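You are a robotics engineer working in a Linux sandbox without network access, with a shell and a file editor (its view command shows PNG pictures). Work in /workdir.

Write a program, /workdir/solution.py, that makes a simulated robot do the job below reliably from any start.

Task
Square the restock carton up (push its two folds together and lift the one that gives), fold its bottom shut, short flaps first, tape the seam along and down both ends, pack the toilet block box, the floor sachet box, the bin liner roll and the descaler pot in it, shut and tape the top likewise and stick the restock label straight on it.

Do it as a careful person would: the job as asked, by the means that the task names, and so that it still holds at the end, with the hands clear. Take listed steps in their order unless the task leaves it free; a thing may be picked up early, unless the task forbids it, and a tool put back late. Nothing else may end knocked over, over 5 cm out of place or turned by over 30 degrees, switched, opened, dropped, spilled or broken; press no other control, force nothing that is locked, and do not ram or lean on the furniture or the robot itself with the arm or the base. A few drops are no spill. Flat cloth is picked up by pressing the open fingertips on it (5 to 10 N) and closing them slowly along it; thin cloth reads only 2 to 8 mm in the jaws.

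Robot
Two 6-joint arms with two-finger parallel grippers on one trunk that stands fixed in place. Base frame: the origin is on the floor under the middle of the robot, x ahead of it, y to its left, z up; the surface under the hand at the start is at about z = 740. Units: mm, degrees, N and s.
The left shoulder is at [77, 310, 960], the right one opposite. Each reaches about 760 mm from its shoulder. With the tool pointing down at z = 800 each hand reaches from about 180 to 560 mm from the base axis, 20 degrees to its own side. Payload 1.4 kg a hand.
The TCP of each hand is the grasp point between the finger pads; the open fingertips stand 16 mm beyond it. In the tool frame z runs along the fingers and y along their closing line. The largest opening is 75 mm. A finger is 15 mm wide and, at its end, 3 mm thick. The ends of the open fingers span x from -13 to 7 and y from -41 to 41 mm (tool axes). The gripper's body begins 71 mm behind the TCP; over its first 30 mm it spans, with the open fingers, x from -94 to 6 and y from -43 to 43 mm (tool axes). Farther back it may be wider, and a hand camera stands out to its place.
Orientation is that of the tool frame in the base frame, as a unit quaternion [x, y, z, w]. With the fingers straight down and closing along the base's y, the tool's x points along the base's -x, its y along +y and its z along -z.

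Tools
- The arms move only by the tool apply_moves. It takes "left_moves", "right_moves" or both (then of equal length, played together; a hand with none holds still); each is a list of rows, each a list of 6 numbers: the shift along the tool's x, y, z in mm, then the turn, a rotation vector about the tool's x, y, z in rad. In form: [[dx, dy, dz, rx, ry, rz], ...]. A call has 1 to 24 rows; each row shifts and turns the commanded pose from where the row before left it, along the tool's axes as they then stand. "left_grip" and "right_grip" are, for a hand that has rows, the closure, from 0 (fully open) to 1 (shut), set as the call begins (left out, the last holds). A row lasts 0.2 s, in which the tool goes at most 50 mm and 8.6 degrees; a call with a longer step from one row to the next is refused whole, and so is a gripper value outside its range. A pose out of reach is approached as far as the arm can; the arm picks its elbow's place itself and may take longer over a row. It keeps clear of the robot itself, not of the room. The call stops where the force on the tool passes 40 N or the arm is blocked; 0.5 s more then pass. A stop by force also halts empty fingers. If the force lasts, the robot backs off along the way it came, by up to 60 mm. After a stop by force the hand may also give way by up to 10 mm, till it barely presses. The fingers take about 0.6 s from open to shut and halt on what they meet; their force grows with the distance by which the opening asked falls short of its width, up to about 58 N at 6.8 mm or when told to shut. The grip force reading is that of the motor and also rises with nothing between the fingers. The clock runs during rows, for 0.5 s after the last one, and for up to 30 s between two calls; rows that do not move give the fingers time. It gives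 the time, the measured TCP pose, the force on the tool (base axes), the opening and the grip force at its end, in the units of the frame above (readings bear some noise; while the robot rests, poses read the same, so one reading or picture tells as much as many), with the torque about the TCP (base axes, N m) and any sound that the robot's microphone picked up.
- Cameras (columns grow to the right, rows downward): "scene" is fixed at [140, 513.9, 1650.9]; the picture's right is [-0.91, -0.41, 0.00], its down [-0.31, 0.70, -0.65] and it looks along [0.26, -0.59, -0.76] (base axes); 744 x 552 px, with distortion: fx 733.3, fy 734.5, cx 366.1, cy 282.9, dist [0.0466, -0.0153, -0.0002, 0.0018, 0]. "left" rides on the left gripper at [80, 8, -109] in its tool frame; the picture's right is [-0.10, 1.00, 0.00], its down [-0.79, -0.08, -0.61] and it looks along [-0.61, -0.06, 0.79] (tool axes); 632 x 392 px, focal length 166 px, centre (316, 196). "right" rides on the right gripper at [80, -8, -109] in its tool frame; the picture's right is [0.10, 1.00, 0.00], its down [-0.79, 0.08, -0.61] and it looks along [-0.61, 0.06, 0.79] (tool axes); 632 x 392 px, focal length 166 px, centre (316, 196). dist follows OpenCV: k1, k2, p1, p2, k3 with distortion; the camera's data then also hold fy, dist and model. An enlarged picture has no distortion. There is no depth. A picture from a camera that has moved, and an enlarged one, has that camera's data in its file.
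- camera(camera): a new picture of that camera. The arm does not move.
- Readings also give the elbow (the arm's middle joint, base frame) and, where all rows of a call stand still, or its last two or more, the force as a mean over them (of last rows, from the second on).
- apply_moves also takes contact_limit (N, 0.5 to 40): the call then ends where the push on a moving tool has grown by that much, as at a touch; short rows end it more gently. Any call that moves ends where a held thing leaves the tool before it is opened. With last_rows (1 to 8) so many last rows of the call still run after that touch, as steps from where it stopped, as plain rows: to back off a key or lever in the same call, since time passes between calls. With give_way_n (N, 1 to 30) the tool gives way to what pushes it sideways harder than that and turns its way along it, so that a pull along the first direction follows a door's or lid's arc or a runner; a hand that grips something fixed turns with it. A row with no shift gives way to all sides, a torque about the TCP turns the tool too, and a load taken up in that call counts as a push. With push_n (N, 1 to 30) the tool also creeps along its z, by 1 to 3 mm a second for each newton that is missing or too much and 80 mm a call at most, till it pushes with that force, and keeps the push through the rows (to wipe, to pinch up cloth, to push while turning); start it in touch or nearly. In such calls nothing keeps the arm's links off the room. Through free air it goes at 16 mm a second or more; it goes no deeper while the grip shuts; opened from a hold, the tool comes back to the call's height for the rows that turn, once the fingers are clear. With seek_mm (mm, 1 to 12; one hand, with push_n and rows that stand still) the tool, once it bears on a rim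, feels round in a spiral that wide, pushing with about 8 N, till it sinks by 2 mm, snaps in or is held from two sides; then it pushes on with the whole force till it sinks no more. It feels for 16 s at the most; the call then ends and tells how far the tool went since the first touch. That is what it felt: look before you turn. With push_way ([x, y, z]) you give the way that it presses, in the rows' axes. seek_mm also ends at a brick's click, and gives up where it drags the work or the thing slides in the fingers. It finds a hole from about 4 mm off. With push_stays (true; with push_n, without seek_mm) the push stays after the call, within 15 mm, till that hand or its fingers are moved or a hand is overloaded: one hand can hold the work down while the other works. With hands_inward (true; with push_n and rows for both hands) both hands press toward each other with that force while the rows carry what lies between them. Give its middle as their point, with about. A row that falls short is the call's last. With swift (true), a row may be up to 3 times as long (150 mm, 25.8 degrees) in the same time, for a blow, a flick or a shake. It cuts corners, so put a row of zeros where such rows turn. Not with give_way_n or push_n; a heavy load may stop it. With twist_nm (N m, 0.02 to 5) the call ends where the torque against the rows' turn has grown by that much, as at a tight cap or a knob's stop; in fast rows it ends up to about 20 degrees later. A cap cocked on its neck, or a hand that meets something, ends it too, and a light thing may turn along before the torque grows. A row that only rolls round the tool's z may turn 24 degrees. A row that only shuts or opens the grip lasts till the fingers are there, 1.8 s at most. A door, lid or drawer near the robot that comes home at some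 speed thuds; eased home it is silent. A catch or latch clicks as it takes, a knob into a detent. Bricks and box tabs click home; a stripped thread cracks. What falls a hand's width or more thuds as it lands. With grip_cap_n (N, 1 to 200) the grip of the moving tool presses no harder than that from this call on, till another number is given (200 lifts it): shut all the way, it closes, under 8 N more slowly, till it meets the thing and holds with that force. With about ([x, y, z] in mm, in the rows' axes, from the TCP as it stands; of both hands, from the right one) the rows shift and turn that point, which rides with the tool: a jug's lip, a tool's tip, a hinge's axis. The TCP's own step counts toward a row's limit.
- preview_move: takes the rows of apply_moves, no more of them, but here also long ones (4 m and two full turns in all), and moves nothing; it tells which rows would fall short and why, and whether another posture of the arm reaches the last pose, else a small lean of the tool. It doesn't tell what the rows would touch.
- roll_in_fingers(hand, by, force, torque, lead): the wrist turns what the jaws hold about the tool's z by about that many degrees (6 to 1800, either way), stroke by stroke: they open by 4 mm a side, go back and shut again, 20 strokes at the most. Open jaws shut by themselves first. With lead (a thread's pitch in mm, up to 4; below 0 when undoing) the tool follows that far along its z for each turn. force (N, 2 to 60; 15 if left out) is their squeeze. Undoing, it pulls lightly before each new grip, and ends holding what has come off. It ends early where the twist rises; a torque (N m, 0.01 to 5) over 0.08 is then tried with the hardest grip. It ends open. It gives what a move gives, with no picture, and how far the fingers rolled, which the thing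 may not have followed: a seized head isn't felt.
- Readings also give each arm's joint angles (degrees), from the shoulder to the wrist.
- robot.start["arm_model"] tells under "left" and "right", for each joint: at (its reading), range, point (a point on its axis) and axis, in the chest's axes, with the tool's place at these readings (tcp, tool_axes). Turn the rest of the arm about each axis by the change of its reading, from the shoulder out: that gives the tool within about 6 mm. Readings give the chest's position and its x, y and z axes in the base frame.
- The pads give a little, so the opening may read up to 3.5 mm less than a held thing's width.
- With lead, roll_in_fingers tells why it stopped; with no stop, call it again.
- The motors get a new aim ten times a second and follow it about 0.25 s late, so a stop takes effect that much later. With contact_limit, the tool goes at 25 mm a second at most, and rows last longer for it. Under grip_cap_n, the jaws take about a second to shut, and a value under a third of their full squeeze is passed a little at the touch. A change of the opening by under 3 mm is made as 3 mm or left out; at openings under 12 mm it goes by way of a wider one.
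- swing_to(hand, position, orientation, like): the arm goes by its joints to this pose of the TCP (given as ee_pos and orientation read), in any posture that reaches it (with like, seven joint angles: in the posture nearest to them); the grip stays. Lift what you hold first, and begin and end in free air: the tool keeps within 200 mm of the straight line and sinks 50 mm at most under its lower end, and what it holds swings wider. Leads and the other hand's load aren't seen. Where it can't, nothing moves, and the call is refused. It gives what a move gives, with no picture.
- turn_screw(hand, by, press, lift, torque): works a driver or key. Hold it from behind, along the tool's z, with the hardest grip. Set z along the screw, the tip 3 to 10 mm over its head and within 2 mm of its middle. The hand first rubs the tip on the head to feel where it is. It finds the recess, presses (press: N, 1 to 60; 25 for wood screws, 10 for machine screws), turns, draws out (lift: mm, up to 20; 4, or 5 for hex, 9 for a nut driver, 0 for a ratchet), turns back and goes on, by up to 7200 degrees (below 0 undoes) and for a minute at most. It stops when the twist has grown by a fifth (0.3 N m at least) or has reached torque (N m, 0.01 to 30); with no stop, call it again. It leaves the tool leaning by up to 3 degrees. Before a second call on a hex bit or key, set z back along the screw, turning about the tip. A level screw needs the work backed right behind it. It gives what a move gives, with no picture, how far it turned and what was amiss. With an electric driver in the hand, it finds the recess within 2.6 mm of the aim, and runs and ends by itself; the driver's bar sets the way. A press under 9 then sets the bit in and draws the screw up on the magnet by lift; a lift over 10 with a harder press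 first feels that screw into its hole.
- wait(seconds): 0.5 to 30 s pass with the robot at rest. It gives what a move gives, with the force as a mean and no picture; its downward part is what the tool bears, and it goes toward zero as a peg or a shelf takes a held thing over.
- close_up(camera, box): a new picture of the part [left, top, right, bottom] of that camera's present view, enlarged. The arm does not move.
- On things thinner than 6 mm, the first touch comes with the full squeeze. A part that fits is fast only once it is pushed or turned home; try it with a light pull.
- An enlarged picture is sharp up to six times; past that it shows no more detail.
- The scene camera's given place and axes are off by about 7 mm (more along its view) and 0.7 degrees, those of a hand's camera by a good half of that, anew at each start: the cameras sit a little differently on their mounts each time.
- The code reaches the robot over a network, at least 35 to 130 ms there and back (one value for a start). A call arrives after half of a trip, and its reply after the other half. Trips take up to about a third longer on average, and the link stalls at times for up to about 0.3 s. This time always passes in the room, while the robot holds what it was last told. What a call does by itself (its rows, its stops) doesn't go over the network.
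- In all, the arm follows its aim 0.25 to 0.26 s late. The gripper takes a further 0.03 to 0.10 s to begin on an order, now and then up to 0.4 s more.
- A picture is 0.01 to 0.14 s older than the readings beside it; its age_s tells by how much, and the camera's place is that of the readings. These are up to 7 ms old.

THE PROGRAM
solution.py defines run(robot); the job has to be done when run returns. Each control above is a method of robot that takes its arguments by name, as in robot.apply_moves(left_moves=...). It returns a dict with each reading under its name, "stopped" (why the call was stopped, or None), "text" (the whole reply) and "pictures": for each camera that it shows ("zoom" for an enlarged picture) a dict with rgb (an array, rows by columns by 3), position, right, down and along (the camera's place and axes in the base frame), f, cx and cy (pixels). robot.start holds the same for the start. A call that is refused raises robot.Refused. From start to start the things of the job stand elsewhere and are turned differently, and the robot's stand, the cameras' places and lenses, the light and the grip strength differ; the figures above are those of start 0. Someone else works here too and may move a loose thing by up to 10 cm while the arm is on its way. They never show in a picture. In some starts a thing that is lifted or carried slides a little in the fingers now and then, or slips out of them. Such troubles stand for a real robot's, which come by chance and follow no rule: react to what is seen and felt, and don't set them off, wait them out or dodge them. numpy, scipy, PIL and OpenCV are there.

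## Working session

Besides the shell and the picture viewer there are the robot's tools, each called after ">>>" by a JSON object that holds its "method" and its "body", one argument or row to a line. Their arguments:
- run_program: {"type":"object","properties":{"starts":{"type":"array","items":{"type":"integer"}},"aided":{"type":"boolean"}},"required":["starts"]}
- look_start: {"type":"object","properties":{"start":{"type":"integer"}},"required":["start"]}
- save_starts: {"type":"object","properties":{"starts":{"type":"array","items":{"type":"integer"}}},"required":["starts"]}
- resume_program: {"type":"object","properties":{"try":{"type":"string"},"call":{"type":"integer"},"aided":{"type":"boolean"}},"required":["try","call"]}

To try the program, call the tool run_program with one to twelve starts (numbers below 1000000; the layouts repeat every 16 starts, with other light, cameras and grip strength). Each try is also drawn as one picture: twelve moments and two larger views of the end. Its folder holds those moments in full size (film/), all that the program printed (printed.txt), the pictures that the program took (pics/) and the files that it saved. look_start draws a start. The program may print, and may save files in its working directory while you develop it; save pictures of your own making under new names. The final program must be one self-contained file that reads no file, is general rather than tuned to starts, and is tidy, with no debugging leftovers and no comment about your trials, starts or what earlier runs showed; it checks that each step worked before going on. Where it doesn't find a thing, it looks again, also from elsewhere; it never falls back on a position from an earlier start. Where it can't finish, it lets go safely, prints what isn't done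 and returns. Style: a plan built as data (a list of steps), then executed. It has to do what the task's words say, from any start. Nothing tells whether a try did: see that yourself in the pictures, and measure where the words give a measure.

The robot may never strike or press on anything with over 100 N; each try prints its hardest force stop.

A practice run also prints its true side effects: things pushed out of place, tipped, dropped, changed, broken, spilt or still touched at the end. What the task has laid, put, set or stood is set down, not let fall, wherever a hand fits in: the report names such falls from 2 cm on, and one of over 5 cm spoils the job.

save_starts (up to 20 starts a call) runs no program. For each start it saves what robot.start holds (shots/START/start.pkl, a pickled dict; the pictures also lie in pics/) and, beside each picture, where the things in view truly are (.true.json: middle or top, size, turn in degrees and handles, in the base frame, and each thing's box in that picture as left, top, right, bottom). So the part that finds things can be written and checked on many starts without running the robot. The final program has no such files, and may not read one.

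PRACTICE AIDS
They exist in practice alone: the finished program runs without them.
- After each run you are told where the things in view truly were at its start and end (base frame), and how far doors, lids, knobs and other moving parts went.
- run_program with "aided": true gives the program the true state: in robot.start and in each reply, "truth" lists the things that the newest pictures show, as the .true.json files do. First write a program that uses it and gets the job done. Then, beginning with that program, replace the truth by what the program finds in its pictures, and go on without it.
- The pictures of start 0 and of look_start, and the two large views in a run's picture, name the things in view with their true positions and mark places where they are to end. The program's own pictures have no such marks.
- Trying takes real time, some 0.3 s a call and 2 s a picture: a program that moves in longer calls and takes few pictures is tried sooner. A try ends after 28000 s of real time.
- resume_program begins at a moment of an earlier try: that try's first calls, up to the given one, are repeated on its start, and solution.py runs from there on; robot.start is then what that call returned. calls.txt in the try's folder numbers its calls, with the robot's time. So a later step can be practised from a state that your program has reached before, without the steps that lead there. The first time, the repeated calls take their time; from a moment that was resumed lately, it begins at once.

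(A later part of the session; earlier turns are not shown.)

```bash
cd /workdir && cat core.py | sed -n 1,430p
```

```text
import cv2
import numpy as np
from scipy import ndimage, optimize, sparse, spatial
from scipy.spatial.transform import Rotation

UP = np.array([0.0, 0.0, 1.0])
NONE = np.zeros(3)
TABLE = 740.0
RANDOM = np.random.default_rng(0)


class Failed(Exception):
    """A step did not work."""


# ---------------------------------------------------------------- geometry

def unit(v):
    v = np.asarray(v, float)
    return v / np.linalg.norm(v, axis=-1, keepdims=True)


def cos(deg):
    return np.cos(np.radians(deg))


def sin(deg):
    return np.sin(np.radians(deg))


def wrap(deg, period=360):
    return (deg + period / 2) % period - period / 2


def level(heading):
    """Horizontal unit vector(s) with this heading."""
    return np.stack([cos(heading), sin(heading), 0.0 * np.asarray(heading)], -1)


def heading(v):
    return np.degrees(np.arctan2(v[..., 1], v[..., 0]))


def spin(axis, deg):
    """Rotation matrices about an axis."""
    vectors = unit(axis) * np.radians(deg)[..., None]
    return Rotation.from_rotvec(vectors.reshape(-1, 3)).as_matrix().reshape(vectors.shape + (3,))


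def axes(z, x):
    """Rotation whose z is given and whose x is as near as can be to the one given."""
    z, x = np.broadcast_arrays(unit(z), x)
    y = unit(np.cross(z, x))
    return np.stack([np.cross(y, z), y, z], -1)


def leaning(head, tilt, roll):
    """Fingers down, then leaning by `tilt` toward the heading `head`, rolled about their own line."""
    return spin(UP, head) @ spin([0, -1, 0], tilt) @ np.diag([-1.0, 1, -1]) @ spin(UP, roll)


def grid(*values):
    return [v.ravel() for v in np.meshgrid(*values, indexing='ij')]


def pose(point, R=np.eye(3), at=NONE):
    """Pose(s) with orientation R that put the local point `at` on `point`."""
    origin = point - (R @ np.asarray(at, float)[..., None])[..., 0]
    T = np.zeros(origin.shape[:-1] + (4, 4))
    T[..., :3, :3], T[..., :3, 3], T[..., 3, 3] = R, origin, 1
    return T


def place(T, points):
    return np.asarray(points, float) @ np.swapaxes(T[..., :3, :3], -1, -2) + (
        T[..., :3, 3] if np.ndim(points) == 1 else T[..., None, :3, 3])


def shifted(T, by):
    return pose(T[..., :3, 3] + by, T[..., :3, :3])


def step(A, B):
    """Shift and rotation vector that lead from pose A to pose B, in A's axes."""
    D = np.linalg.inv(A) @ B
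    return np.r_[D[:3, 3], Rotation.from_matrix(D[:3, :3]).as_rotvec()]


def motion(steps):
    """Pose(s) for a shift and a rotation vector."""
    return pose(steps[..., :3], Rotation.from_rotvec(steps[..., 3:]).as_matrix())


def between(A, B, t):
    return A @ motion(step(A, B) * t)


def pieces(A, B, mm, deg):
    """How many steps of this length and angle it takes from A to B."""
    s = step(A, B)
    return int(np.ceil(max(np.linalg.norm(s[:3]) / mm, np.degrees(np.linalg.norm(s[3:])) / deg, 1)))


def block(T, size, centre=NONE):
    """An obstacle: a box of this size about a point of the frame T."""
    return place(T, centre), T[:3, :3], np.asarray(size) / 2


def clearance(centres, radii, obstacles):
    """Smallest gap between spheres and obstacles, which are blocks or (centres, radii) of spheres."""
    c = centres.astype(np.float32)
    gap = np.full(c.shape[:-1], 999, np.float32)
    for obstacle in obstacles:
        parts = [np.asarray(part, np.float32) for part in obstacle]
        if len(parts) == 3:
            d = np.abs((c - parts[0]) @ parts[1]) - parts[2]
            out = np.maximum(d, 0)
            deep = np.maximum(np.maximum(d[..., 0], d[..., 1]), d[..., 2])
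            gap = np.minimum(gap, np.sqrt(np.einsum('...i,...i', out, out)) + np.minimum(deep, 0))
        else:
            d = (c * c).sum(-1)[..., None] - 2 * c @ parts[0].T + (parts[0] ** 2).sum(-1)
            gap = np.minimum(gap, (np.sqrt(np.maximum(d, 0)) - parts[1]).min(-1))
    return (gap - radii).min(-1)


# ---------------------------------------------------------------- arms

LOW = np.array([-148, -88, 2, -88, 2, -118.0])
HIGH = np.array([173, 118, 175, 88, 178, 118.0])
UPPER, FORE, FORE_BEND, WRIST, HAND, HAND_ASIDE = 264.0, 252.3, 13.76, 73.8, 166.4, 44.2
FRICTION = np.array([0.26, 0.72, 0.5, 0.45, 0.45, 0.35])        # degrees by which a joint trails
STIFFNESS = np.array([80, 80, 80, 11.5, 11.5, 11.0])            # N m per radian
SWEEP = np.array([8, 8, 6, 4, 3, 2.5])                          # mm that a degree sweeps
TIP = np.array([-1.0, 0.0, 13.0])
FINGER = [(-4, 12, 3), (2, 12, 3), (-14, 0, 4), (2, 0, 4), (-23, -10, 5), (2, -10, 5), (-31, -20, 6.5),
          (-14, -20, 6.5), (1, -20, 6.5), (-42, -30, 8.5), (0, -30, 8.5), (-54, -40, 11), (-28, -40, 11),
          (-1, -40, 11), (-80, -60, 16), (-44, -60, 16), (-6, -60, 16)]
TRUNK = [block(pose([0, 0, 895]), (250, 800, 40)), block(pose([-30, 0, 1250]), (120, 140, 700)),
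         block(pose([0, 0, 431]), (336, 880, 862))]
NOTHING = np.zeros((0, 4))


def stances(apart=12):
    """Orientations of a hand, evenly spread from pointing down to a little above level."""
    head, tilt = np.transpose([(head, tilt) for tilt in range(0, 100, apart)
                               for head in np.linspace(0, 360, int(360 / apart * sin(tilt)) + 1, endpoint=False)])
    return (leaning(head, tilt, 0.0)[:, None] @ spin(UP, np.arange(0, 360, apart))).reshape(-1, 3, 3)


STANCES = stances()
TURNS, NEIGHBOURS = spatial.cKDTree(STANCES.reshape(-1, 9)).query(STANCES.reshape(-1, 9), 20)
TURNS = 8 * TURNS ** 2


class Arm:
    """Shape, kinematics and state of one arm. Poses are true ones: the readings, corrected."""

    def __init__(self, name):
        self.name, self.side = name, 1 if name == 'left' else -1
        self.offset, self.base, self.lens = np.zeros(6), np.zeros(3), np.eye(4)
        self.held, self.weight = NOTHING, (0.0, NONE)
        self.point, self.push, self.lead = TIP, NONE, np.zeros(6)
        self.read = self.sent = self.aim = self.width = self.force = self.tint = self.eye = self.focal = None

    def links(self, q, true=True):
        """Shoulder, elbow, wrist joints and tool pose for these joint angles."""
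        out, across = level(-self.side * q[..., 0]), level(90 - self.side * q[..., 0])

        def along(deg):
            return sin(deg)[..., None] * out + cos(deg)[..., None] * UP

        pitch, yaw, roll = q[..., 1:4].sum(-1), self.side * (q[..., 4:5] - 90), -self.side * q[..., 5:6]
        shoulder = np.array([60, 300 * self.side, 960]) + self.base * true + 20 * out
        elbow = shoulder + UPPER * along(q[..., 1])
        knuckle = elbow + FORE * along(q[..., 1] + q[..., 2] - FORE_BEND)
        wrist = knuckle + WRIST * along(pitch)
        z, n = along(pitch) * cos(yaw) + across * sin(yaw), along(pitch - 90)
        x = -n * cos(roll) - np.cross(z, n) * sin(roll)
        return shoulder, elbow, knuckle, wrist, pose(wrist + HAND * z + HAND_ASIDE * x, axes(z, x))

    def tool(self, q, true=True):
        return self.links(q, true)[-1]

    def joints(self, T, true=True):
        """Joint angles for tool poses, and how far inside their ranges they are."""
        x, z = T[..., :3, 0], T[..., :3, 2]
        w = T[..., :3, 3] - HAND * z - HAND_ASIDE * x - [60, 300 * self.side, 960] - self.base * true
        turn = heading(w)
        pitch = np.degrees(np.arctan2((z * level(turn)).sum(-1), z[..., 2]))
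        pitch = wrap(pitch - 110) + 110
        yaw = np.degrees(np.arcsin(np.clip((z * level(turn + 90)).sum(-1), -1, 1)))
        r = np.hypot(w[..., 0], w[..., 1]) - 20 - WRIST * sin(pitch)
        h = w[..., 2] - WRIST * cos(pitch)
        bend = np.degrees(np.arccos(np.clip((r ** 2 + h ** 2 - UPPER ** 2 - FORE ** 2) / (2 * UPPER * FORE), -1, cos(12))))
        lift = np.degrees(np.arctan2(r, h) - np.arctan2(FORE * sin(bend), UPPER + FORE * cos(bend)))
        m = cos(pitch)[..., None] * level(turn) - sin(pitch)[..., None] * UP
        roll = np.degrees(np.arctan2((np.cross(m, x) * z).sum(-1), (m * x).sum(-1)))
        q = np.stack([-self.side * turn, lift, bend + FORE_BEND, pitch - lift - bend - FORE_BEND,
                      90 + self.side * yaw, -self.side * roll], -1)
        room = np.minimum(q - LOW - self.offset.clip(0), HIGH + self.offset.clip(None, 0) - q).min(-1)
        return q, np.minimum(room, bend - 24)

    @property
    def q(self):
        return self.read + self.offset

    @property
    def now(self):
        return self.tool(self.q)

    @property
    def tip(self):
        return place(self.now, TIP)

    @property
    def working(self):
        """Where the tool's working point is."""
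        return place(self.now, self.point)

    @property
    def miss(self):
        """How far the working point is from its aim."""
        return np.linalg.norm(self.working - place(self.aim, self.point))

    def flex(self, q, force, at):
        """Degrees by which the joints give when the tool's point `at` exerts this force."""
        points = place(self.tool(q + np.r_[np.zeros((1, 6)), np.eye(6) * 0.01]), at)
        return np.degrees((points[1:] - points[0]) @ force / np.radians(10) / STIFFNESS)

    def strain(self, q, give):
        """A give of the joints, as a share of the most that is safe from the arm counting as blocked."""
        off = step(self.tool(q), self.tool(q + give))
        return max(np.linalg.norm(off[:3]) / 105, np.linalg.norm(off[3:]) / 0.385)

    def strength(self, T, way):
        """The hardest push from this pose."""
        q = self.joints(T)[0]
        return 20 / self.strain(q, self.flex(q, 20 * way, TIP))

    def hand(self, width=None, bare=0):
        """Spheres (x, y, z, r) that fill the gripper and its load, less `bare` mm of the fingertips."""
        half = (self.width if width is None else width) / 2
        balls = [(x, s * (half + min(r * (0.5 if z > 5 else 0.9), 10)), z, r)
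                 for x, z, r in FINGER for s in (1, -1) if z <= 15 - bare]
        balls += [(x, y, -82, 22) for x in (-76, -44, -12) for y in (-22, 22)]
        balls += [(-44, 0, -112, 31), (-44, 0, -140, 31), (87, 8 * self.side, -123, 21)]
        balls += [(x, 8 * self.side, -127, 9) for x in (10, 35, 58)]
        return np.r_[balls, self.held]

    def spheres(self, q, hand):
        shoulder, elbow, knuckle, wrist, T = self.links(q)
        out = level(-self.side * q[..., 0])
        over_elbow, over_wrist = (sin(pitch) * UP - cos(pitch) * out
                                  for pitch in (q[..., 1:3].sum(-1)[..., None], q[..., 1:4].sum(-1)[..., None]))
        bend, motor = elbow + 60 * over_elbow, wrist + 70 * over_wrist
        limbs = [shoulder + (elbow - shoulder) * t for t in (0.4, 0.7, 1)]
        limbs += [bend + (knuckle - bend) * t for t in (0.1, 0.3, 0.5, 0.75, 1)]
        limbs += [(knuckle + motor) / 2, motor, wrist]
        centres = np.concatenate([np.stack(limbs, -2), place(T, hand[:, :3])], -2)
        return centres, np.r_[45, 45, 50, 48, 42, 40, 38, 42, 40, 40, 38, hand[:, 3]]

    def gap(self, q, hand, obstacles):
        """Smallest gap between the arm and the obstacles, or between its hand and its own upper arm."""
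        centres, radii = self.spheres(q, hand)
        upper, outer = unit(centres[..., :1, :] - centres[..., 2:3, :]), centres[..., 11:, :] - centres[..., 2:3, :]
        outer -= (outer * upper).sum(-1, keepdims=True).clip(0, UPPER) * upper
        return np.minimum(clearance(centres, radii, obstacles), (np.linalg.norm(outer, axis=-1) - 50 - radii[11:]).min(-1))

    def body(self, T=None, width=None, berth=32):
        """The arm as an obstacle, where it is or with its tool at T."""
        centres, radii = self.spheres(self.q if T is None else self.joints(T)[0], self.hand(width))
        more = np.where(radii >= 16, berth, radii)
        more[len(radii) - len(self.held):] = 10
        return centres, radii + more

    def rate(self, tracks, obstacles, hand):
        """Score candidate tracks (N, K, 4, 4) by joint room and by clearance; 0 is just feasible.

        `obstacles` holds one list for each of the K moments."""
        q, room = self.joints(tracks)
        jump = np.abs(np.diff(q, axis=1)).max((1, 2), initial=0)
        room = np.minimum(room.min(1), 70 - jump)
        gap = np.full(len(tracks), 25.0)
        for k in np.argsort(np.abs(np.linspace(-1, 1, tracks.shape[1])))[::-1]:
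            alive = (room > 0) & (gap > -10)
            if alive.any():
                gap[alive] = np.minimum(gap[alive], self.gap(q[alive, k], hand, obstacles[k]))
        return np.minimum(room / 15, np.where(room > 0, gap / 12, -1))

    def stroke(self, points, obstacles, hand, liking=0, tip=TIP):
        """Poses that lead the fingertip through the points, turning the hand as little as room allows."""
        tracks = pose(np.asarray(points)[:, None], STANCES, tip)
        scores = np.array([self.rate(T[:, None], [near], hand) for T, near in zip(tracks, obstacles)])
        costs = np.where(scores > 0, 1 / scores.clip(0.02, 1.5) ** 2, 1e4 - scores) - liking
        total, back = costs[0], []
        for cost in costs[1:]:
            ways = total[NEIGHBOURS] + TURNS
            back.append(NEIGHBOURS[np.arange(len(ways)), ways.argmin(1)])
            total = ways.min(1) + cost
        picks = [total.argmin()]
        for before in back[::-1]:
            picks.insert(0, before[picks[0]])
        moments = np.arange(len(picks))
        return tracks[moments, picks], scores[moments, picks].min()

    def route(self, goal, obstacles, hand, want=25):
        """Tool poses along a free way through joint space, found on a random road map."""
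        ends = np.array([self.joints(self.aim)[0], self.joints(goal)[0]])
        tight = self.gap(ends, hand, obstacles) - 3

        def free(q):
            away = np.linalg.norm((q[:, None] - ends) * SWEEP, axis=-1)
            return self.gap(q, hand, obstacles) >= (tight + away / 12).min(1).clip(None, want)

        def line(a, b, mm):
            return np.linspace(a, b, int(np.linalg.norm((b - a) * SWEEP) / mm) + 2)

        for count, stride in ((0, 1), (200, 3000), (400, 400), (900, 100), (900, 100)):
            about = ends[0] + RANDOM.uniform(-0.5, 1.5, (count, 1)).clip(0, 1) * (ends[1] - ends[0])
            nodes = about + RANDOM.normal(size=(count, 6)) * RANDOM.uniform(15, 190, (count, 1)) / SWEEP
            nodes = nodes.clip(LOW + [8, 8, 35, 10, 14, 10], HIGH - [8, 8, 8, 10, 14, 10])
            nodes = np.r_[ends, nodes[free(nodes) & (np.abs(self.joints(self.tool(nodes))[0] - nodes) < 1).all(1)]]
            cost = spatial.distance.cdist(nodes * SWEEP, nodes * SWEEP)
            cost, tried = 40 + cost + cost ** 2 / stride, set()
            for _ in range(250):
                before = sparse.csgraph.dijkstra(cost, indices=1, return_predecessors=True)[1]
                if before[0] < 0:
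                    break
                chain = [0]
                while chain[-1] != 1:
                    chain.append(before[chain[-1]])
                edges = list(zip(chain, chain[1:]))
                for a, b in set(edges) - tried:
                    cost[a, b] = cost[b, a] = cost[a, b] * free(line(nodes[a], nodes[b], 14)).all()
                tried.update(edges)
                if all(cost[edge] for edge in edges):
                    return self.tool(np.concatenate([line(nodes[a], nodes[b], 30)[1:] for a, b in edges]))
        raise Failed(f'no free way for the {self.name} arm')


class Rig:
    """Moves the soft arms along true poses, leading the joints by their friction and their load."""

    def __init__(self, robot):
        self.robot, self.heard = robot, ''
        self.left, self.right = self.arms = Arm('left'), Arm('right')
        self.take(robot.start)
        for arm in self.arms:
            self.rest(arm)

    def take(self, reply):
        for arm in self.arms:
            if arm.name + '_ee_pos' in reply:
                R = Rotation.from_quat(reply[arm.name + '_orientation']).as_matrix()
                arm.read = arm.joints(pose(reply[arm.name + '_ee_pos'], R), true=False)[0]
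                arm.width = reply[arm.name + '_gripper_width']
                arm.force = np.array(reply[arm.name + '_contact_force'])
        return reply

    def other(self, arm):
        return self.right if arm is self.left else self.left

    @staticmethod
    def rest(arm):
        arm.aim, arm.sent, arm.lead, arm.push = arm.now, arm.tool(arm.read, true=False), np.zeros(6), NONE

    def realign(self, arm):
        """Make the robot's commanded pose the one that the arm is in, whatever a stop has made of it."""
        self.rest(arm)
        turn = Rotation.from_matrix(arm.sent[:3, :3]).as_quat()
        self.take(self.robot.swing_to(hand=arm.name, position=arm.sent[:3, 3].tolist(), orientation=turn.tolist(),
                                      like=np.insert(arm.read, 2, 0).tolist()))

    def move(self, tracks, push=None, width=None, mm=32, deg=6, **options):
        """Lead the arms together through their poses, ramping to the given pushes (N)."""
        push, width, self.heard = push or {}, width or {}, ''
        tracks = {arm: np.r_[[arm.aim], np.reshape(track, (-1, 4, 4))] for arm, track in tracks.items()}
        legs = len(next(iter(tracks.values()))) - 1
        pushes = {arm: np.r_[[arm.push], push[arm]] if np.ndim(push.get(arm)) == 2
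                  else np.linspace(arm.push, push.get(arm, arm.push), legs + 1) for arm in tracks}
        changes = np.max([np.abs(np.diff(np.c_[pushes[arm] / 2, arm.joints(track)[0] / deg / 1.5], axis=0)).max(1)
                          for arm, track in tracks.items()], 0)
        counts = [max(int(changes[k] + 0.5), *[pieces(*track[k:k + 2], mm, deg) for track in tracks.values()]) for k in range(legs)]
        plans = {arm: self.commands(arm, tracks[arm], pushes[arm], counts) for arm in tracks}
        rows = [{arm: plan[0] for arm, plan in plans.items()}]
        for k in range(1, sum(counts) + 1):
            n = max(pieces(plan[k - 1][0], plan[k][0], 48, 8.3) for plan in plans.values())
            rows += [{arm: (between(plan[k - 1][0], plan[k][0], (i + 1) / n), *plan[k][1:])
                      for arm, plan in plans.items()} for i in range(n)]
        for first in range(0, len(rows) - 1, 24):
            part, call = rows[first:first + 25], dict(options)
            for arm in tracks:
                call[arm.name + '_moves'] = [step(a[arm][0], b[arm][0]).tolist() for a, b in zip(part, part[1:])]
                if arm in width:
                    call[arm.name + '_grip'] = 1 - width[arm] / 75
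            reply = self.take(self.robot.apply_moves(**call))
            for arm in tracks:
                arm.sent, arm.aim, arm.lead, arm.push = part[-1][arm]
            self.heard += ' '.join(line for line in reply['text'].splitlines() if 'heard' in line)
            if reply['stopped'] or 'out of reach' in reply['text']:
                for arm in self.arms if reply['stopped'] else tracks:
                    (self.rest if reply['stopped'] else self.realign)(arm)
                raise Failed(f"the robot stopped: {reply['stopped'] or 'a pose was out of reach'}")

    @staticmethod
    def commands(arm, track, pushes, counts):
        """(pose to send, true aim, friction lead, push) for each row of a track."""
        aims = [between(track[k], track[k + 1], (i + 1) / n) for k, n in enumerate(counts) for i in range(n)]
        forces = np.concatenate([np.linspace(pushes[k], pushes[k + 1], n + 1)[1:] for k, n in enumerate(counts)])
        qs = arm.joints(np.array([arm.aim] + aims))[0]
        reached = arm.tool(qs[1:].clip(LOW + arm.offset, HIGH + arm.offset))
        if np.linalg.norm((reached - aims)[:, :3, 3], axis=1).max() > 35:
            raise Failed(f'a pose is out of reach of the {arm.name} arm')
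        plan = [(arm.sent, arm.aim, arm.lead, arm.push)]
        for aim, q, moved, force in zip(aims, qs[1:], np.diff(qs, axis=0), forces):
            lead = np.clip(plan[-1][2] + 2 * moved, -FRICTION, FRICTION)
            give = arm.flex(q, force, arm.point) + arm.flex(q, UP * arm.weight[0], arm.weight[1])
            order = np.clip(q - arm.offset + lead + give / max(arm.strain(q, give), 1), LOW + 0.3, HIGH - 0.3)
            plan.append((arm.tool(order, true=False), aim, lead, force))
        return plan

    def go(self, arm, track, push=None, width=None, **options):
        self.move({arm: track}, None if push is None else {arm: np.asarray(push, float)},
                  None if width is None else {arm: width}, **options)

    def travel(self, arm, goal, obstacles, width=None):
        """Go to a pose through free air."""
        hand = np.r_[arm.hand(), arm.hand(width)] if width is not None else arm.hand()
        way = arm.route(goal, [*obstacles, *TRUNK, self.other(arm).body(berth=45)], hand)
        self.go(arm, way, push=NONE, width=width, mm=40, deg=7)
```

```bash
cd /workdir && cat scene.py
```

```text
from carton import *
from contextlib import contextmanager, suppress


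class Scene(Sight):
    """The robot with what it knows of the things on the table."""

    def __init__(self, robot):
        super().__init__(robot)
        self.at, self.packed, self.homes, self.lost = {}, {}, {}, set()
        self.station = self.held = self.label = self.flat = None
        self.form, self.maybe, self.attempt, self.slips = Form(), [], 0, 0     # maybe: other poses and forms that the carton may be in

    @property
    def box(self):
        return self.at['carton']

    @box.setter
    def box(self, T):
        self.at['carton'] = T

    @property
    def gun_home(self):
        return self.homes.get('tape gun', self.at.get('tape gun'))

    def reform(self, **changes):
        self.form = self.form._replace(**changes)

    def room(self, *but):
        """The table and all things on it but the opened carton and those named, as obstacles."""
        return [FLOOR] + [block(T @ pose(NONE, spin([1, 0, 0], slant)), size, centre) for name, T in self.at.items()
                          if name not in but for size, centre, slant in SOLIDS.get(name, ())]

    @contextmanager
    def without(self, *names):
        """Plan as if these things were not on the table."""
        aside = {name: self.at.pop(name) for name in names if name in self.at}
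        try:
            yield
        finally:
            self.at.update(aside)

    def shape(self, T=None, **changes):
        """The opened carton as obstacles, as it is or elsewhere and otherwise."""
        return carton(self.box if T is None else T, self.form._replace(**changes)) if 'carton' in self.at else []

    def expect(self, *uppers):
        """Bear in mind that the carton's upper flaps may stand in any of these ways."""
        self.maybe = [(self.box, self.form._replace(upper=upper)) for upper in uppers]

    def locate(self, name, views, reach, swing):
        """Fit a thing to the views, near where it is thought to be; False if they do not bear it out.
        The best fit of a narrow search has to be the better, as the thing may be elsewhere."""
        others = self.room(name)[1:]
        if name == 'carton':
            fits = [(*carton_model(T, variant).fit(views, T, reach, swing, others), form._replace(corner=variant.corner))
                    for T, form in [(self.box, self.form), *self.maybe] for variant in variants(form, reach)]
        else:
            fits = [(*MODELS[name].fit(views, self.at[name], reach, swing * (name != 'descaler pot'), others + self.shape()), self.form)]
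        T, (colours, edges), _, form = max(fits, key=lambda fit: fit[2] - max(82 - fit[3].corner, 0) / 300)
        self.sighted(name, views, T, np.r_[colours, edges])
        sure = 0.45 if name in GOODS else 0.3 if name != 'carton' else 0.21 if T[2, 2] > 0.5 else 0.26
        good = colours > (0.55 if name in GOODS else 0.35) and edges > (sure if np.max(reach) < 100 else 0.15 + sure / 8)
        if good:
            self.at[name], self.form, self.maybe = T, form, self.maybe * (name != 'carton')
        return good

    def outline(self, name):
        return place(self.at[name], (carton_model(self.box, self.form) if name == 'carton' else MODELS[name]).edges[::3])

    def peer(self, points, far, margin, screens, rays, arms=None):
        """Bring a camera to see some points along a line that is not among the rays, and add that line to them."""
        plans = {arm: self.lookout(arm, points, far, self.room() + self.shape(), screens, rays) for arm in arms or self.arms}
        arm = max(plans, key=lambda arm: plans[arm][2])
        if plans[arm][2] > -5:
            rays.append(plans[arm][1])
            self.reach(arm, plans[arm][0])
        return self.glance(points, margin)

    def look(self, name, reach=30, swing=12, arms=None):
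        """Bring a camera to a thing and find it; if need be from other sides and farther afield. Returns the views."""
        rays, views = [], []
        for wider in ((120, 30), (130, 45), (170, 90), (0, 0)):
            points = self.outline(name)
            far = 150 + 0.55 * np.ptp(points, axis=0).max() + 0.5 * reach
            views = views[-2:] + self.peer(points, far, reach, [] if name == 'carton' else self.shape(), rays, arms)
            if views and self.locate(name, views, reach, swing):
                return views
            reach, swing = np.maximum((reach, swing), wider)
        raise Failed(f'the {name} is not to be found')

    def confirm(self, name, arms=None):
        """Glance at a thing from where the hands are; if that leaves a doubt, go and look, and come back.
        Returns the small motion by which the thing is off its former place."""
        before, points, aims = self.at[name], self.outline(name), {arm: arm.aim for arm in self.arms}
        views, form = self.glance(points, arms=arms), self.form
        if views and self.locate(name, views, 14, 6):
            if name == 'carton':        # seen from so near, it shows too few edges to place it anew
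                self.box, self.form = before, form
        else:
            self.look(name, *((35, 12) if name == 'carton' else (110, 30, arms)))
            if np.linalg.norm(place(self.at[name] @ np.linalg.inv(before), points) - points, axis=1).mean() > 18:
                raise Failed(f'the {name} was not where it had been')
            for arm, aim in aims.items():
                if not np.allclose(arm.aim, aim):
                    self.reach(arm, aim)
        return self.at[name] @ np.linalg.inv(before)

    @staticmethod
    def shows(views, points, colour):
        """The share of this colour among the points, as far as the views have them in sight."""
        hits = known = 0
        for view in views:
            where = view.pixels(points)[None]
            sighted = cv2.remap(view.open, where, None, cv2.INTER_NEAREST) > 0
            hits += (sighted & (cv2.remap(view.colours, where, None, cv2.INTER_NEAREST) == list(COLOURS).index(colour))).sum()
            known += sighted.sum()
        return hits / max(known, len(points) / 4)

    def take_stock(self):
        """Calibrate the arms and find all things."""
        self.at = {}
        views = self.survey()
        for name, (middle, turn, reach, swing) in SEARCH.items():
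            self.at[name] = pose(np.array(middle), spin(UP, turn))
            if not self.locate(name, views[::2] if name in GOODS else views, reach, swing):
                self.look(name, max(reach), swing)

    def best(self, arm, tracks, obstacles, hand, what, liking=0):
        """The track with the most room, of candidates (N, K, 4, 4) with a list of obstacles for each moment."""
        scores = arm.rate(tracks, [[*TRUNK, *self.room(), *more] for more in obstacles], hand)
        k = np.argmax(np.where(scores > 0, scores + liking, scores - 9))
        self.note(what, arm.name, 'score', scores[k], 'room', arm.joints(tracks[k])[1].min().round(), 'z', tracks[k, 0, :3, 2].round(1))
        if scores[k] <= 0:
            raise Failed(f'the {arm.name} hand cannot reach to {what}')
        return tracks[k]

    def stroke(self, arm, points, obstacles, hand, what, liking=0):
        track, score = arm.stroke(points, [[*TRUNK, *self.room(), *more] for more in obstacles], hand, liking)
        self.note(what, arm.name, 'score', score, 'z', track[0, :3, 2].round(1), track[-1, :3, 2].round(1))
        if score <= 0:
            raise Failed(f'the {arm.name} hand cannot reach to {what}')
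        return track

    def reach(self, arm, goal, width=None):
        """Go to a pose through free air, slowly where it begins or ends close to something."""
        leaving, coming = (self.way_out(arm, T, 22, width, 4) for T in (arm.aim, goal))
        if len(leaving) > 1:
            self.go(arm, leaving[1:], push=NONE, mm=18)
        self.travel(arm, coming[-1], self.room() + self.shape(), width)
        if len(coming) > 1:
            self.go(arm, coming[-2::-1], mm=15)
        if arm.miss > 25:
            raise Failed(f'the {arm.name} hand has met something on its way')

    def gather(self, goals, widths):
        """Bring both hands to their poses, the left one first."""
        if clearance(*self.right.spheres(self.right.q, self.right.hand()), [self.left.body(goals[0])]) < 60:
            self.park(self.right)
        for arm, goal, width in zip(self.arms, goals, widths):
            self.reach(arm, goal, width)

    def way_out(self, arm, start, want, width=None, most=14):
        """Poses that lead a hand from this one back and up, until it is that far from everything or gets no farther."""
        ways = unit([way for way in np.transpose(grid([-1, 0, 1], [-1, 0, 1], [0, 1, 3])) if way.any()])
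        turns = np.r_[[np.eye(3)], spin(np.r_[np.eye(3), -np.eye(3)], np.full(6, 4))]
        obstacles, hand = [*TRUNK, *self.room(), *self.shape(), self.other(arm).body()], np.r_[arm.hand(), arm.hand(width)]
        track, gap = [start], arm.gap(arm.joints(start)[0], hand, obstacles)
        while gap < want and len(track) <= most:
            poses = pose(track[-1][:3, 3] + 18 * ways[:, None], turns @ track[-1][:3, :3]).reshape(-1, 4, 4)
            q, room = arm.joints(poses)
            gaps = arm.gap(q, hand, obstacles)
            liking = 7 * ways @ (UP - track[-1][:3, 2])
            k = np.argmax(gaps + 3 * (room - 8).clip(None, 0) + (liking[:, None] + 2 * np.eye(len(turns))[0]).ravel())
            if 5 < gaps[k] < gap + 1 or room[k] < 0:
                break
            track, gap = track + [poses[k]], gaps[k]
        return track

    def park(self, arm):
        if arm.side * arm.tip[1] < 380 or arm.tip[2] < 950:
            self.reach(arm, pose([300, 450 * arm.side, 1000], leaning(20 * arm.side, 15, 0)))

    def clear(self):
        """Park both hands; the one first that is not held in by the other."""
        try:
            self.park(self.left)
        except Failed:
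            self.park(self.right)
            self.park(self.left)
        self.park(self.right)

    def settle(self, arm, point):
        """Make up for the joints' friction, till the tool's working point is at this place."""
        for _ in range(2):
            miss = point - arm.working
            if np.abs(miss).max() > 0.8:
                self.go(arm, shifted(arm.aim, miss.clip(-6, 6)))

    def pinch(self, arm):
        self.go(arm, arm.aim, width=0)
        if not 1 < arm.width < 7:
            raise Failed('the flap is not in the jaws')

    def astray(self, goal, slack=48):
        return np.linalg.norm(step(goal, self.box) * [1, 1, 1, 200, 200, 200]) > slack

    def restore(self, turn):
        """If the open carton has strayed from its station, draw it back by one of its long flaps."""
        goal = self.facing(self.station, self.box[2, 3], turn)
        if not self.astray(goal, 65):
            return
        boxes = np.array([between(self.box, goal, t) for t in (0, 0, 1 / 3, 2 / 3, 1, 1)])
        k, along, skew, flip = grid([2, 3], [-80, -40, 0, 40, 80], np.arange(-60, 61, 15), [1, -1])
        flaps = np.array([flap_frame(k, angle) for k, angle in enumerate(self.form.upper)])
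        tracks = boxes @ (flaps[k] @ pose(np.c_[0 * k, along, 0 * k + 60], spin([1, 0, 0], skew) @ axes(-UP, np.outer(flip, [0, 1, 0]))))[:, None]
        tracks[:, [0, -1]] = tracks[:, [0, -1]] @ pose(-60 * UP)
        room = [[*TRUNK, *self.room(), *self.shape(T)[:7], *self.shape(T)[8:10]] for T in boxes]
        scores = {arm: arm.rate(tracks, room, arm.hand(60)).clip(None, 1) for arm in self.arms}
        liking = -np.abs(along) / 300 - np.abs(skew) / 300
        arm = max(self.arms, key=lambda arm: (scores[arm] + liking).max())
        track = self.best(arm, tracks, room, arm.hand(60), 'draw the carton back', liking)
        self.park(self.other(arm))
        self.reach(arm, track[0], 60)
        self.go(arm, track[1], mm=11)
        self.pinch(arm)
        self.maybe = [(goal, self.form)]
        self.go(arm, track[2:5], mm=9, deg=3)
        self.box, self.maybe = goal, []
        self.watch('drawn')
        self.go(arm, arm.aim, width=50)
        self.go(arm, track[5], mm=14)
        self.look('carton', 40, 15)

    def inside(self, points):
        """How far points lie inside the table's edges."""
        return (TABLE_TOP - np.abs(place(np.linalg.inv(self.at['table']), points)[..., :2])).min(-1)

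    def facing(self, spot, height, turn):
        """The upright carton at a spot, its seam turned this far from the line to the right shoulder."""
        return pose([*spot[:2], height], spin(UP, heading(spot[:2] - np.array([60, -300])) + turn))


class Carrying(Scene):
    """Picking things up and setting them down."""

    @staticmethod
    def grips(name):
        """Poses of the tool, in a thing's frame, in which the jaws take it by its sides, and how handy they are."""
        if name == 'tape gun':
            lean, flip = grid(np.arange(15, 51, 7), [1, -1])
            return np.array([gun_grip(-200, *pair) for pair in zip(lean, flip)]), -lean / 300
        length, width, height = GOODS[name].size
        offsets, turns = (np.linspace(-1, 1, 5), [0, 180]) if length > width else ([0], np.arange(0, 360, 20))
        cants = [-20, 0, 20] if name == 'bin liner roll' else [0]
        along, lean, cant, turn = grid(np.multiply(offsets, 0.35 * (length - width)), np.arange(-48, 49, 8), cants, turns)
        points = np.c_[along, 0 * along, height / 2 - 12 + np.abs(cant) / 10]
        R = spin(UP, turn) @ spin([1, 0, 0], cant) @ leaning(0, lean, 0)
        return pose(points, R), -np.abs(along) / 80 - np.abs(lean) / 300 - np.abs(cant) / 100

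    def on_table(self, arm, name, spots, grips, more=()):
        """Scores of coming down on a thing at these spots in these grips."""
        down = (spots[:, None] @ grips).reshape(-1, 4, 4)
        return arm.rate(np.stack([shifted(down, 60 * UP), down], 1), [[*TRUNK, *self.room(name), *(more or self.shape())]] * 2,
                        arm.hand(LOADS[name].width + 22)).reshape(len(spots), -1)

    def free_spots(self, name, xs, ys, turns, keep_out):
        """Poses in which a thing could lie on the table, clear of all else."""
        x, y, turn = grid(xs, ys, turns)
        spots = pose(np.c_[x, y, 0 * x + self.at[name][2, 3]], spin(UP, turn))[np.hypot(x - 60, np.abs(y) - 300) < 660]
        balls = LOADS[name].balls
        body = place(spots, balls[:, :3])
        clear = clearance(body, balls[:, 3], self.room(name)[1:] + self.shape()) > 28
        return spots[clear & (clearance(body, balls[:, 3], keep_out) > 5) & ((self.inside(body) - balls[:, 3]).min(1) > 10)]

    def transfer(self, name, spots, worth, arms):
        """The best way to bring a thing to one of these spots: its score, the arm, the grip and the spot."""
        grips, liking = self.grips(name)
        order = np.argsort(-worth)[:80]
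        ways = [(-1, None, None, None)]
        for arm in arms if len(spots) else ():
            picks = self.on_table(arm, name, self.at[name][None], grips)[0]
< truncated lines 283-288 >
...y[0])

    def hold(self, name, arm, grip, origin):
        """Take note of what a hand holds, and how."""
        load, inside = LOADS[name], np.linalg.inv(grip)
        arm.held, arm.weight = np.c_[place(inside, load.balls[:, :3]), load.balls[:, 3]], (load.weight, place(inside, load.middle))
        self.held = name, arm, grip, origin

    def grasp(self, name, arm, grip):
        load = LOADS[name]
        self.reach(arm, shifted(self.at[name] @ grip, 65 * UP), min(load.width + 34, 75))
        self.confirm(name, [arm])
        down = self.at[name] @ grip
        self.homes.setdefault(name, self.at[name])
        self.go(arm, [shifted(down, 45 * UP), down], width=min(load.width + 24, 75), mm=12)
        if arm.tip[2] > place(down, TIP)[2] + 14:
            raise Failed(f'the jaws do not get down round the {name}')
        self.go(arm, down, width=0, grip_cap_n=load.squeeze)
        self.watch('gripped', 400, self.at[name][:3, 3])
        if abs(arm.width - load.width + 2) > 6:
            self.go(arm, down, width=min(load.width + 24, 75), grip_cap_n=200)
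            raise Failed(f'the {name} is not in the jaws')
        self.hold(name, arm, grip, self.at.pop(name))

    def fetch(self, name, arm, grip):
        self.grasp(name, arm, grip)
        self.go(arm, shifted(arm.aim, 60 * UP), mm=15)

    def lower(self, way, opening=24, dodges=()):
        """Lower the held thing along tool poses, let it go and draw back the same way.
        If it lands too high, try again with the last poses shifted by each dodge; with
        no dodges, ease the grip, so that a thing which has tilted in the jaws can right itself."""
        name, arm, grip, _ = self.held
        self.go(arm, way[:-1], mm=23)
        for dodge in (*dodges, None):
            self.go(arm, way[-1], mm=9)
            self.watch('lowered', 400, way[-1][:3, 3])
            if not dodges and arm.now[2, 3] > way[-1][2, 3] + 12:
                self.go(arm, [way[-1]] * 6, width=0, grip_cap_n=7)
                self.watch('eased', 400, way[-1][:3, 3])
            if arm.now[2, 3] < way[-1][2, 3] + (16 if dodges else 26):
                break
            if dodge is None:
                self.go(arm, way[-1], width=0, grip_cap_n=LOADS[name].squeeze)
                self.go(arm, way[-2::-1], mm=23)
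                raise Failed(f'something is in the way of the {name}')
            self.go(arm, way[:-5:-1], mm=15)
            way = np.r_[way[:-4], shifted(way[-4:], dodge)]
            self.go(arm, way[-4:-1], mm=12)
        arm.held, arm.weight, arm.point = NOTHING, (0.0, NONE), TIP
        self.go(arm, way[-1])
        self.go(arm, way[-1], width=min(LOADS[name].width + opening, 75), grip_cap_n=200)
        self.at[name], self.held = way[-1] @ np.linalg.inv(grip), None
        self.go(arm, way[-2::-1], mm=23)

    def set_down(self, spot=None):
        """Set the held thing on the table, if no spot is given where it was taken from."""
        name, arm, grip, origin = self.held
        way = shifted((origin if spot is None else spot) @ grip, np.outer([65, 25, 0], UP))
        self.reach(arm, way[0])
        self.lower(way, 38 if name == 'tape gun' else 24)

    def carry(self, name, score, arm, grip, spot):
        self.note('carry', name, 'score', score, *(() if arm is None else (arm.name, spot[:2, 3].round(), round(heading(spot[:3, 0])))))
        if score <= 0:
            raise Failed(f'there is no place to put the {name}')
        self.park(self.other(arm))
        self.fetch(name, arm, grip)
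        self.set_down(spot)

    def in_carton(self, arm, name, grips, box):
        """For each grip, the best tool pose in which a good comes to rest at its place in the carton, and its score."""
        (_, width, height), _, (x, y), turns = GOODS[name]
        turn, cant, inward = grid(turns, [12, 18, 24, 30] if y < 0 else [-4, 0, 4, 8], [0, 7])
        foot = np.c_[x - np.sign(x) * inward, y + 0 * cant, INSIDE + np.abs(sin(cant)) * width / 2]
        spots = box @ pose(foot, spin([1, 0, 0], cant * np.sign(y)) @ spin(UP, turn), -UP * height / 2)
        down = spots[:, None] @ grips
        obstacles = [*TRUNK, *self.room(name, 'flat carton'), *carton(box, NARROWEST)]
        scores = arm.rate(down.reshape(-1, 1, 4, 4), [obstacles], arm.hand(width + 6)).reshape(len(spots), -1)
        best = (scores.clip(None, 1.3) - cant[:, None] / 100 - inward[:, None] / 25).argmax(0), np.arange(len(grips))
        return down[best], scores[best]

    def way_in(self, arm, name, grip, down):
        """Tool poses that lead a good down between the flaps, as far from them as can be, and their score."""
        load = LOADS[name]
        hand = np.r_[arm.hand(load.width + 6), np.c_[place(np.linalg.inv(grip), load.balls[:, :3]), load.balls[:, 3] - 4]]
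        blocks, wide = carton(self.box, NARROWEST), carton(self.box, WIDEST)
        obstacles = [[*TRUNK, *self.room(name)[1:], *blocks[::3], *blocks[1::3], *wide[7::3]]]
        nudges = np.transpose(grid([-9, 0, 9], [-6, 0, 6], [21], [-0.09, 0, 0.09], [-0.09, 0, 0.09], [0]))
        R, effort = self.box[:3, :3], np.count_nonzero(nudges, axis=1) / 60
        shifts, turns = nudges[:, :3] @ R.T, R @ motion(nudges)[:, :3, :3] @ R.T
        ways = [(0, [down], 9)]
        for k in range(11):
            picks = np.flatnonzero(~nudges[:, 0].astype(bool) | (k > 1))
            poses = np.concatenate([pose(way[0][:3, 3] + shifts[picks], turns[picks] @ way[0][:3, :3]) for _, way, _ in ways])
            scores = arm.rate(poses[:, None], obstacles, hand).reshape(len(ways), -1)
            costs = [[way[0]] for way in ways] + 4 * np.exp(-2 * scores.clip(None, 1.6)) + effort[picks]
            order = np.argsort(costs, axis=None)
            order = order[np.sort(np.unique(poses[order].reshape(-1, 16).round(1), axis=0, return_index=True)[1])[:12]]
            ways = [(costs.flat[i], [poses[i], *ways[i // len(picks)][1]], min(ways[i // len(picks)][2], scores.flat[i])) for i in order]
        return np.array(ways[0][1]), ways[0][2]

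    def staging(self, name, box, keep_out, interim=-1.0):
        """The best way to bring a good to a free spot from where one hand can put it in the carton.
        A spot from where it can merely be taken again is worth `interim`."""
        grips, (length, width, _) = self.grips(name)[0], GOODS[name].size
        spots = self.free_spots(name, np.arange(-55, 640, 45), np.arange(-815, 420, 45), np.arange(0, 180 if length > width else 1, 20), keep_out)
        worth, standing = np.full(len(spots), -1.0), carton(box, WIDEST)
        for arm in self.arms if len(spots) else ():
            scores = self.in_carton(arm, name, grips, box)[1].clip(interim)
            ks = np.argsort(-scores - RANDOM.uniform(0, 0.01, len(scores)))[:18]
            worth = np.maximum(worth, np.minimum(self.on_table(arm, name, spots, grips[ks], standing), scores[ks]).max(1))
        return self.transfer(name, spots, worth - np.linalg.norm(spots[:, :3, 3] - self.at[name][:3, 3], axis=1) / 9000, self.arms)

    def intrusion(self, name, keep_out):
        balls = LOADS[name].balls
        return -clearance(place(self.at[name], balls[:, :3]), balls[:, 3], keep_out)

    def make_way(self, name):
        """Move the other good that is most in the way of taking this one or of handing it over. False if none can be."""
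        others = [other for other in GOODS if other in self.at and other != name]
        with self.without(*others):
            spot = self.staging(name, self.box, [])[3]
        keep_out = [(np.array([T[:3, 3] for T in (spot, self.at[name]) if T is not None]), np.array([105.0]))]
        for other in sorted(others, key=lambda other: -self.intrusion(other, keep_out)):
            way = self.staging(other, self.box, keep_out, 0.45) if self.intrusion(other, keep_out) > 0 else (0,)
            if way[0] > 0.1:
                self.carry(other, *way)
                return True
        return False

    def packing(self, name):
        """The best way to bring a good straight into the carton: its score, the arm, the grip and the track."""
        grips, liking = self.grips(name)
        options, ways = [], [(0, None, None, None)]
        for arm in self.arms:
            downs, scores = self.in_carton(arm, name, grips, self.box)
            picks = self.on_table(arm, name, self.at[name][None], grips)[0]
            scores = np.where(picks > 0.1, np.minimum(scores, picks + 0.2), -1)
            options += [(scores[k] + liking[k], scores[k], arm, grips[k], downs[k]) for k in np.argsort(-scores - liking)[:4]]
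        for _, score, arm, grip, down in sorted(options, key=lambda option: -option[0])[:4]:
            if score > 0:
                track, free = self.way_in(arm, name, grip, down)
                ways.append((min(score, free + 0.3) + free / 10, arm, grip, track))
        return max(ways, key=lambda way: way[0])

    def pack(self, name):
        """Put a good in the carton. If no hand can do that well, first bring it to a spot where the other
        hand takes over, or clear its neighbours away."""
        if self.within(name):
            return self.tick_off(name)
        self.restore(PACKING)
        for tries_left in range(5, -1, -1):
            score, arm, grip, track = self.packing(name)
            if score > 0.45 or not tries_left:
                break
            detour = self.staging(name, self.box, [])
            if detour[0] > max(score + 0.1, 0.3) or not self.make_way(name):
                if detour[0] < score + 0.05:
                    break
                self.carry(name, *detour)
        self.note('pack', name, 'score', score, arm and arm.name)
        if score <= 0:
            raise Failed(f'no hand can bring the {name} into the carton')
        self.park(self.other(arm))
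        self.fetch(name, arm, grip)
        self.reach(arm, track[0])
        along, across = self.box[:3, :2].T * np.sign(GOODS[name].slot)[:, None]
        far = GOODS[name].slot[1] < 0
        self.lower(self.confirm('carton', [arm]) @ track, 20 if far else 7, [6 * along - 8 * across] if far else [11 * across, 8 * along + 8 * across])
        self.watch('packed')
        self.tick_off(name)

    def within(self, name):
        return (np.abs(place(np.linalg.inv(self.box), self.at[name][:3, 3])[:2]) < (LONG / 2, WIDE / 2)).all()

    def tick_off(self, name):
        """See that a good lies in the carton. If it does not show there, seek it on the table."""
        x, y = grid(np.arange(-48, 49, 6), np.arange(-30, 31, 6))
        points = place(self.box, np.c_[GOODS[name].slot + np.c_[x, y], 0 * x + INSIDE + 38])
        rays = []
        for _ in range(3):
            views = self.peer(points, 310, 120, self.shape(), rays)
            share = self.shows(views, points, GOODS[name].colour)
            self.note('in carton', name, share)
            if share > 0.02:
                break
        else:
            self.at[name] = pose([*self.at[name][:2, 3], TABLE + GOODS[name].size[2] / 2])
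            with suppress(Failed):
                self.look(name, 220, 180)
            if not self.within(name):
                raise Failed(f'the {name} has not come into the carton')
        self.packed[name] = self.at.pop(name)
        if not (views and self.locate('carton', views, 20, 8)):
            self.look('carton')

    def gun_readying(self):
        """The best way to lay the tape gun so that the right hand can take it in the grip that it needs for taping."""
        name, right = 'tape gun', self.right
        spots = self.free_spots(name, np.arange(300, 720, 30), np.arange(-720, -300, 30), np.arange(-20, 90, 10), self.keep_out(45))
        worth = self.on_table(right, name, spots, TAPING_GRIP[None])[:, 0].clip(None, 1) if len(spots) else np.zeros(0)
        worth -= np.linalg.norm(place(spots, GUN_MIDDLE) - place(self.gun_home, GUN_MIDDLE), axis=1) / 600
        return self.transfer(name, spots, worth, [right])

    def ready_gun(self):
        if self.on_table(self.right, 'tape gun', self.at['tape gun'][None], TAPING_GRIP[None]).max() < 0.6:
            self.carry('tape gun', *self.gun_readying())

    def return_gun(self):
        name = 'tape gun'
        if np.linalg.norm(place(self.at[name], GUN[:, :3]) - place(self.gun_home, GUN[:, :3]), axis=1).max() > 25:
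            self.carry(name, *self.transfer(name, self.gun_home[None], np.ones(1), [self.right]))

    def keep_out(self, more=0):
        """The room that the carton needs about its station."""
        return [(np.array([[*self.station, TABLE + 20]]), np.array([195.0 + more]))]

    def let_go(self):
        """Stop pushing, let go of the carton, put back what is held, and draw both hands clear."""
        self.take(self.robot.wait(seconds=1.5))
        if self.held and self.held[1].width < LOADS[self.held[0]].width - 12:
            name, arm, grip, origin = self.held
            T = arm.now @ np.linalg.inv(grip)
            self.at[name], self.held = pose([*T[:2, 3], origin[2, 3]], spin(UP, heading(T[:3, 0]))), None
            arm.held, arm.weight = NOTHING, (0.0, NONE)
            self.lost.add(name)
        for arm in self.arms:
            keeps = self.held and arm is self.held[1] or self.label and arm is self.label[0]
            self.go(arm, arm.now, push=NONE, mm=12, **{} if keeps else dict(width=min(arm.width + 20, 75), grip_cap_n=200))
            arm.point = TIP
        if self.form.upper[2] > 50 and not self.form.taped:        # the long flaps spring back
            self.reform(upper=tuple(np.minimum(self.form.upper, (88, 88, 50 if self.form.upper[2] > 60 else 26, 50))))
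        for arm in self.arms:
            self.go(arm, self.way_out(arm, arm.aim, 55), mm=18)
            self.realign(arm)
        if self.held:
            self.park(self.other(self.held[1]))
            self.set_down()
        self.clear()

    def find_carton(self):
        """Look for the carton; until its flaps hold it square, it may have fallen flat again."""
        try:
            for name in {'carton', 'flat carton'} & set(self.at):
                self.look(name, 50, 20)
        except Failed:
            if 'carton' not in self.at or self.form.corner == 90:
                raise
            box, self.at['flat carton'] = self.at.pop('carton'), self.flat
            try:
                self.look('flat carton', 200, 60)
            except Failed:
                self.box, self.flat = box, self.at.pop('flat carton')
                raise
            self.form = Form()

    def recover(self):
        """After a failure: let go, and look where things are now."""
        for _ in range(3):
            try:
                self.let_go()
                for name in sorted(self.lost):
                    self.look(name, 130, 180)
                    self.lost.remove(name)
                self.find_carton()
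                return
            except Exception as trouble:
                print(f'While letting go: {trouble}.')
                self.trouble(trouble)
```

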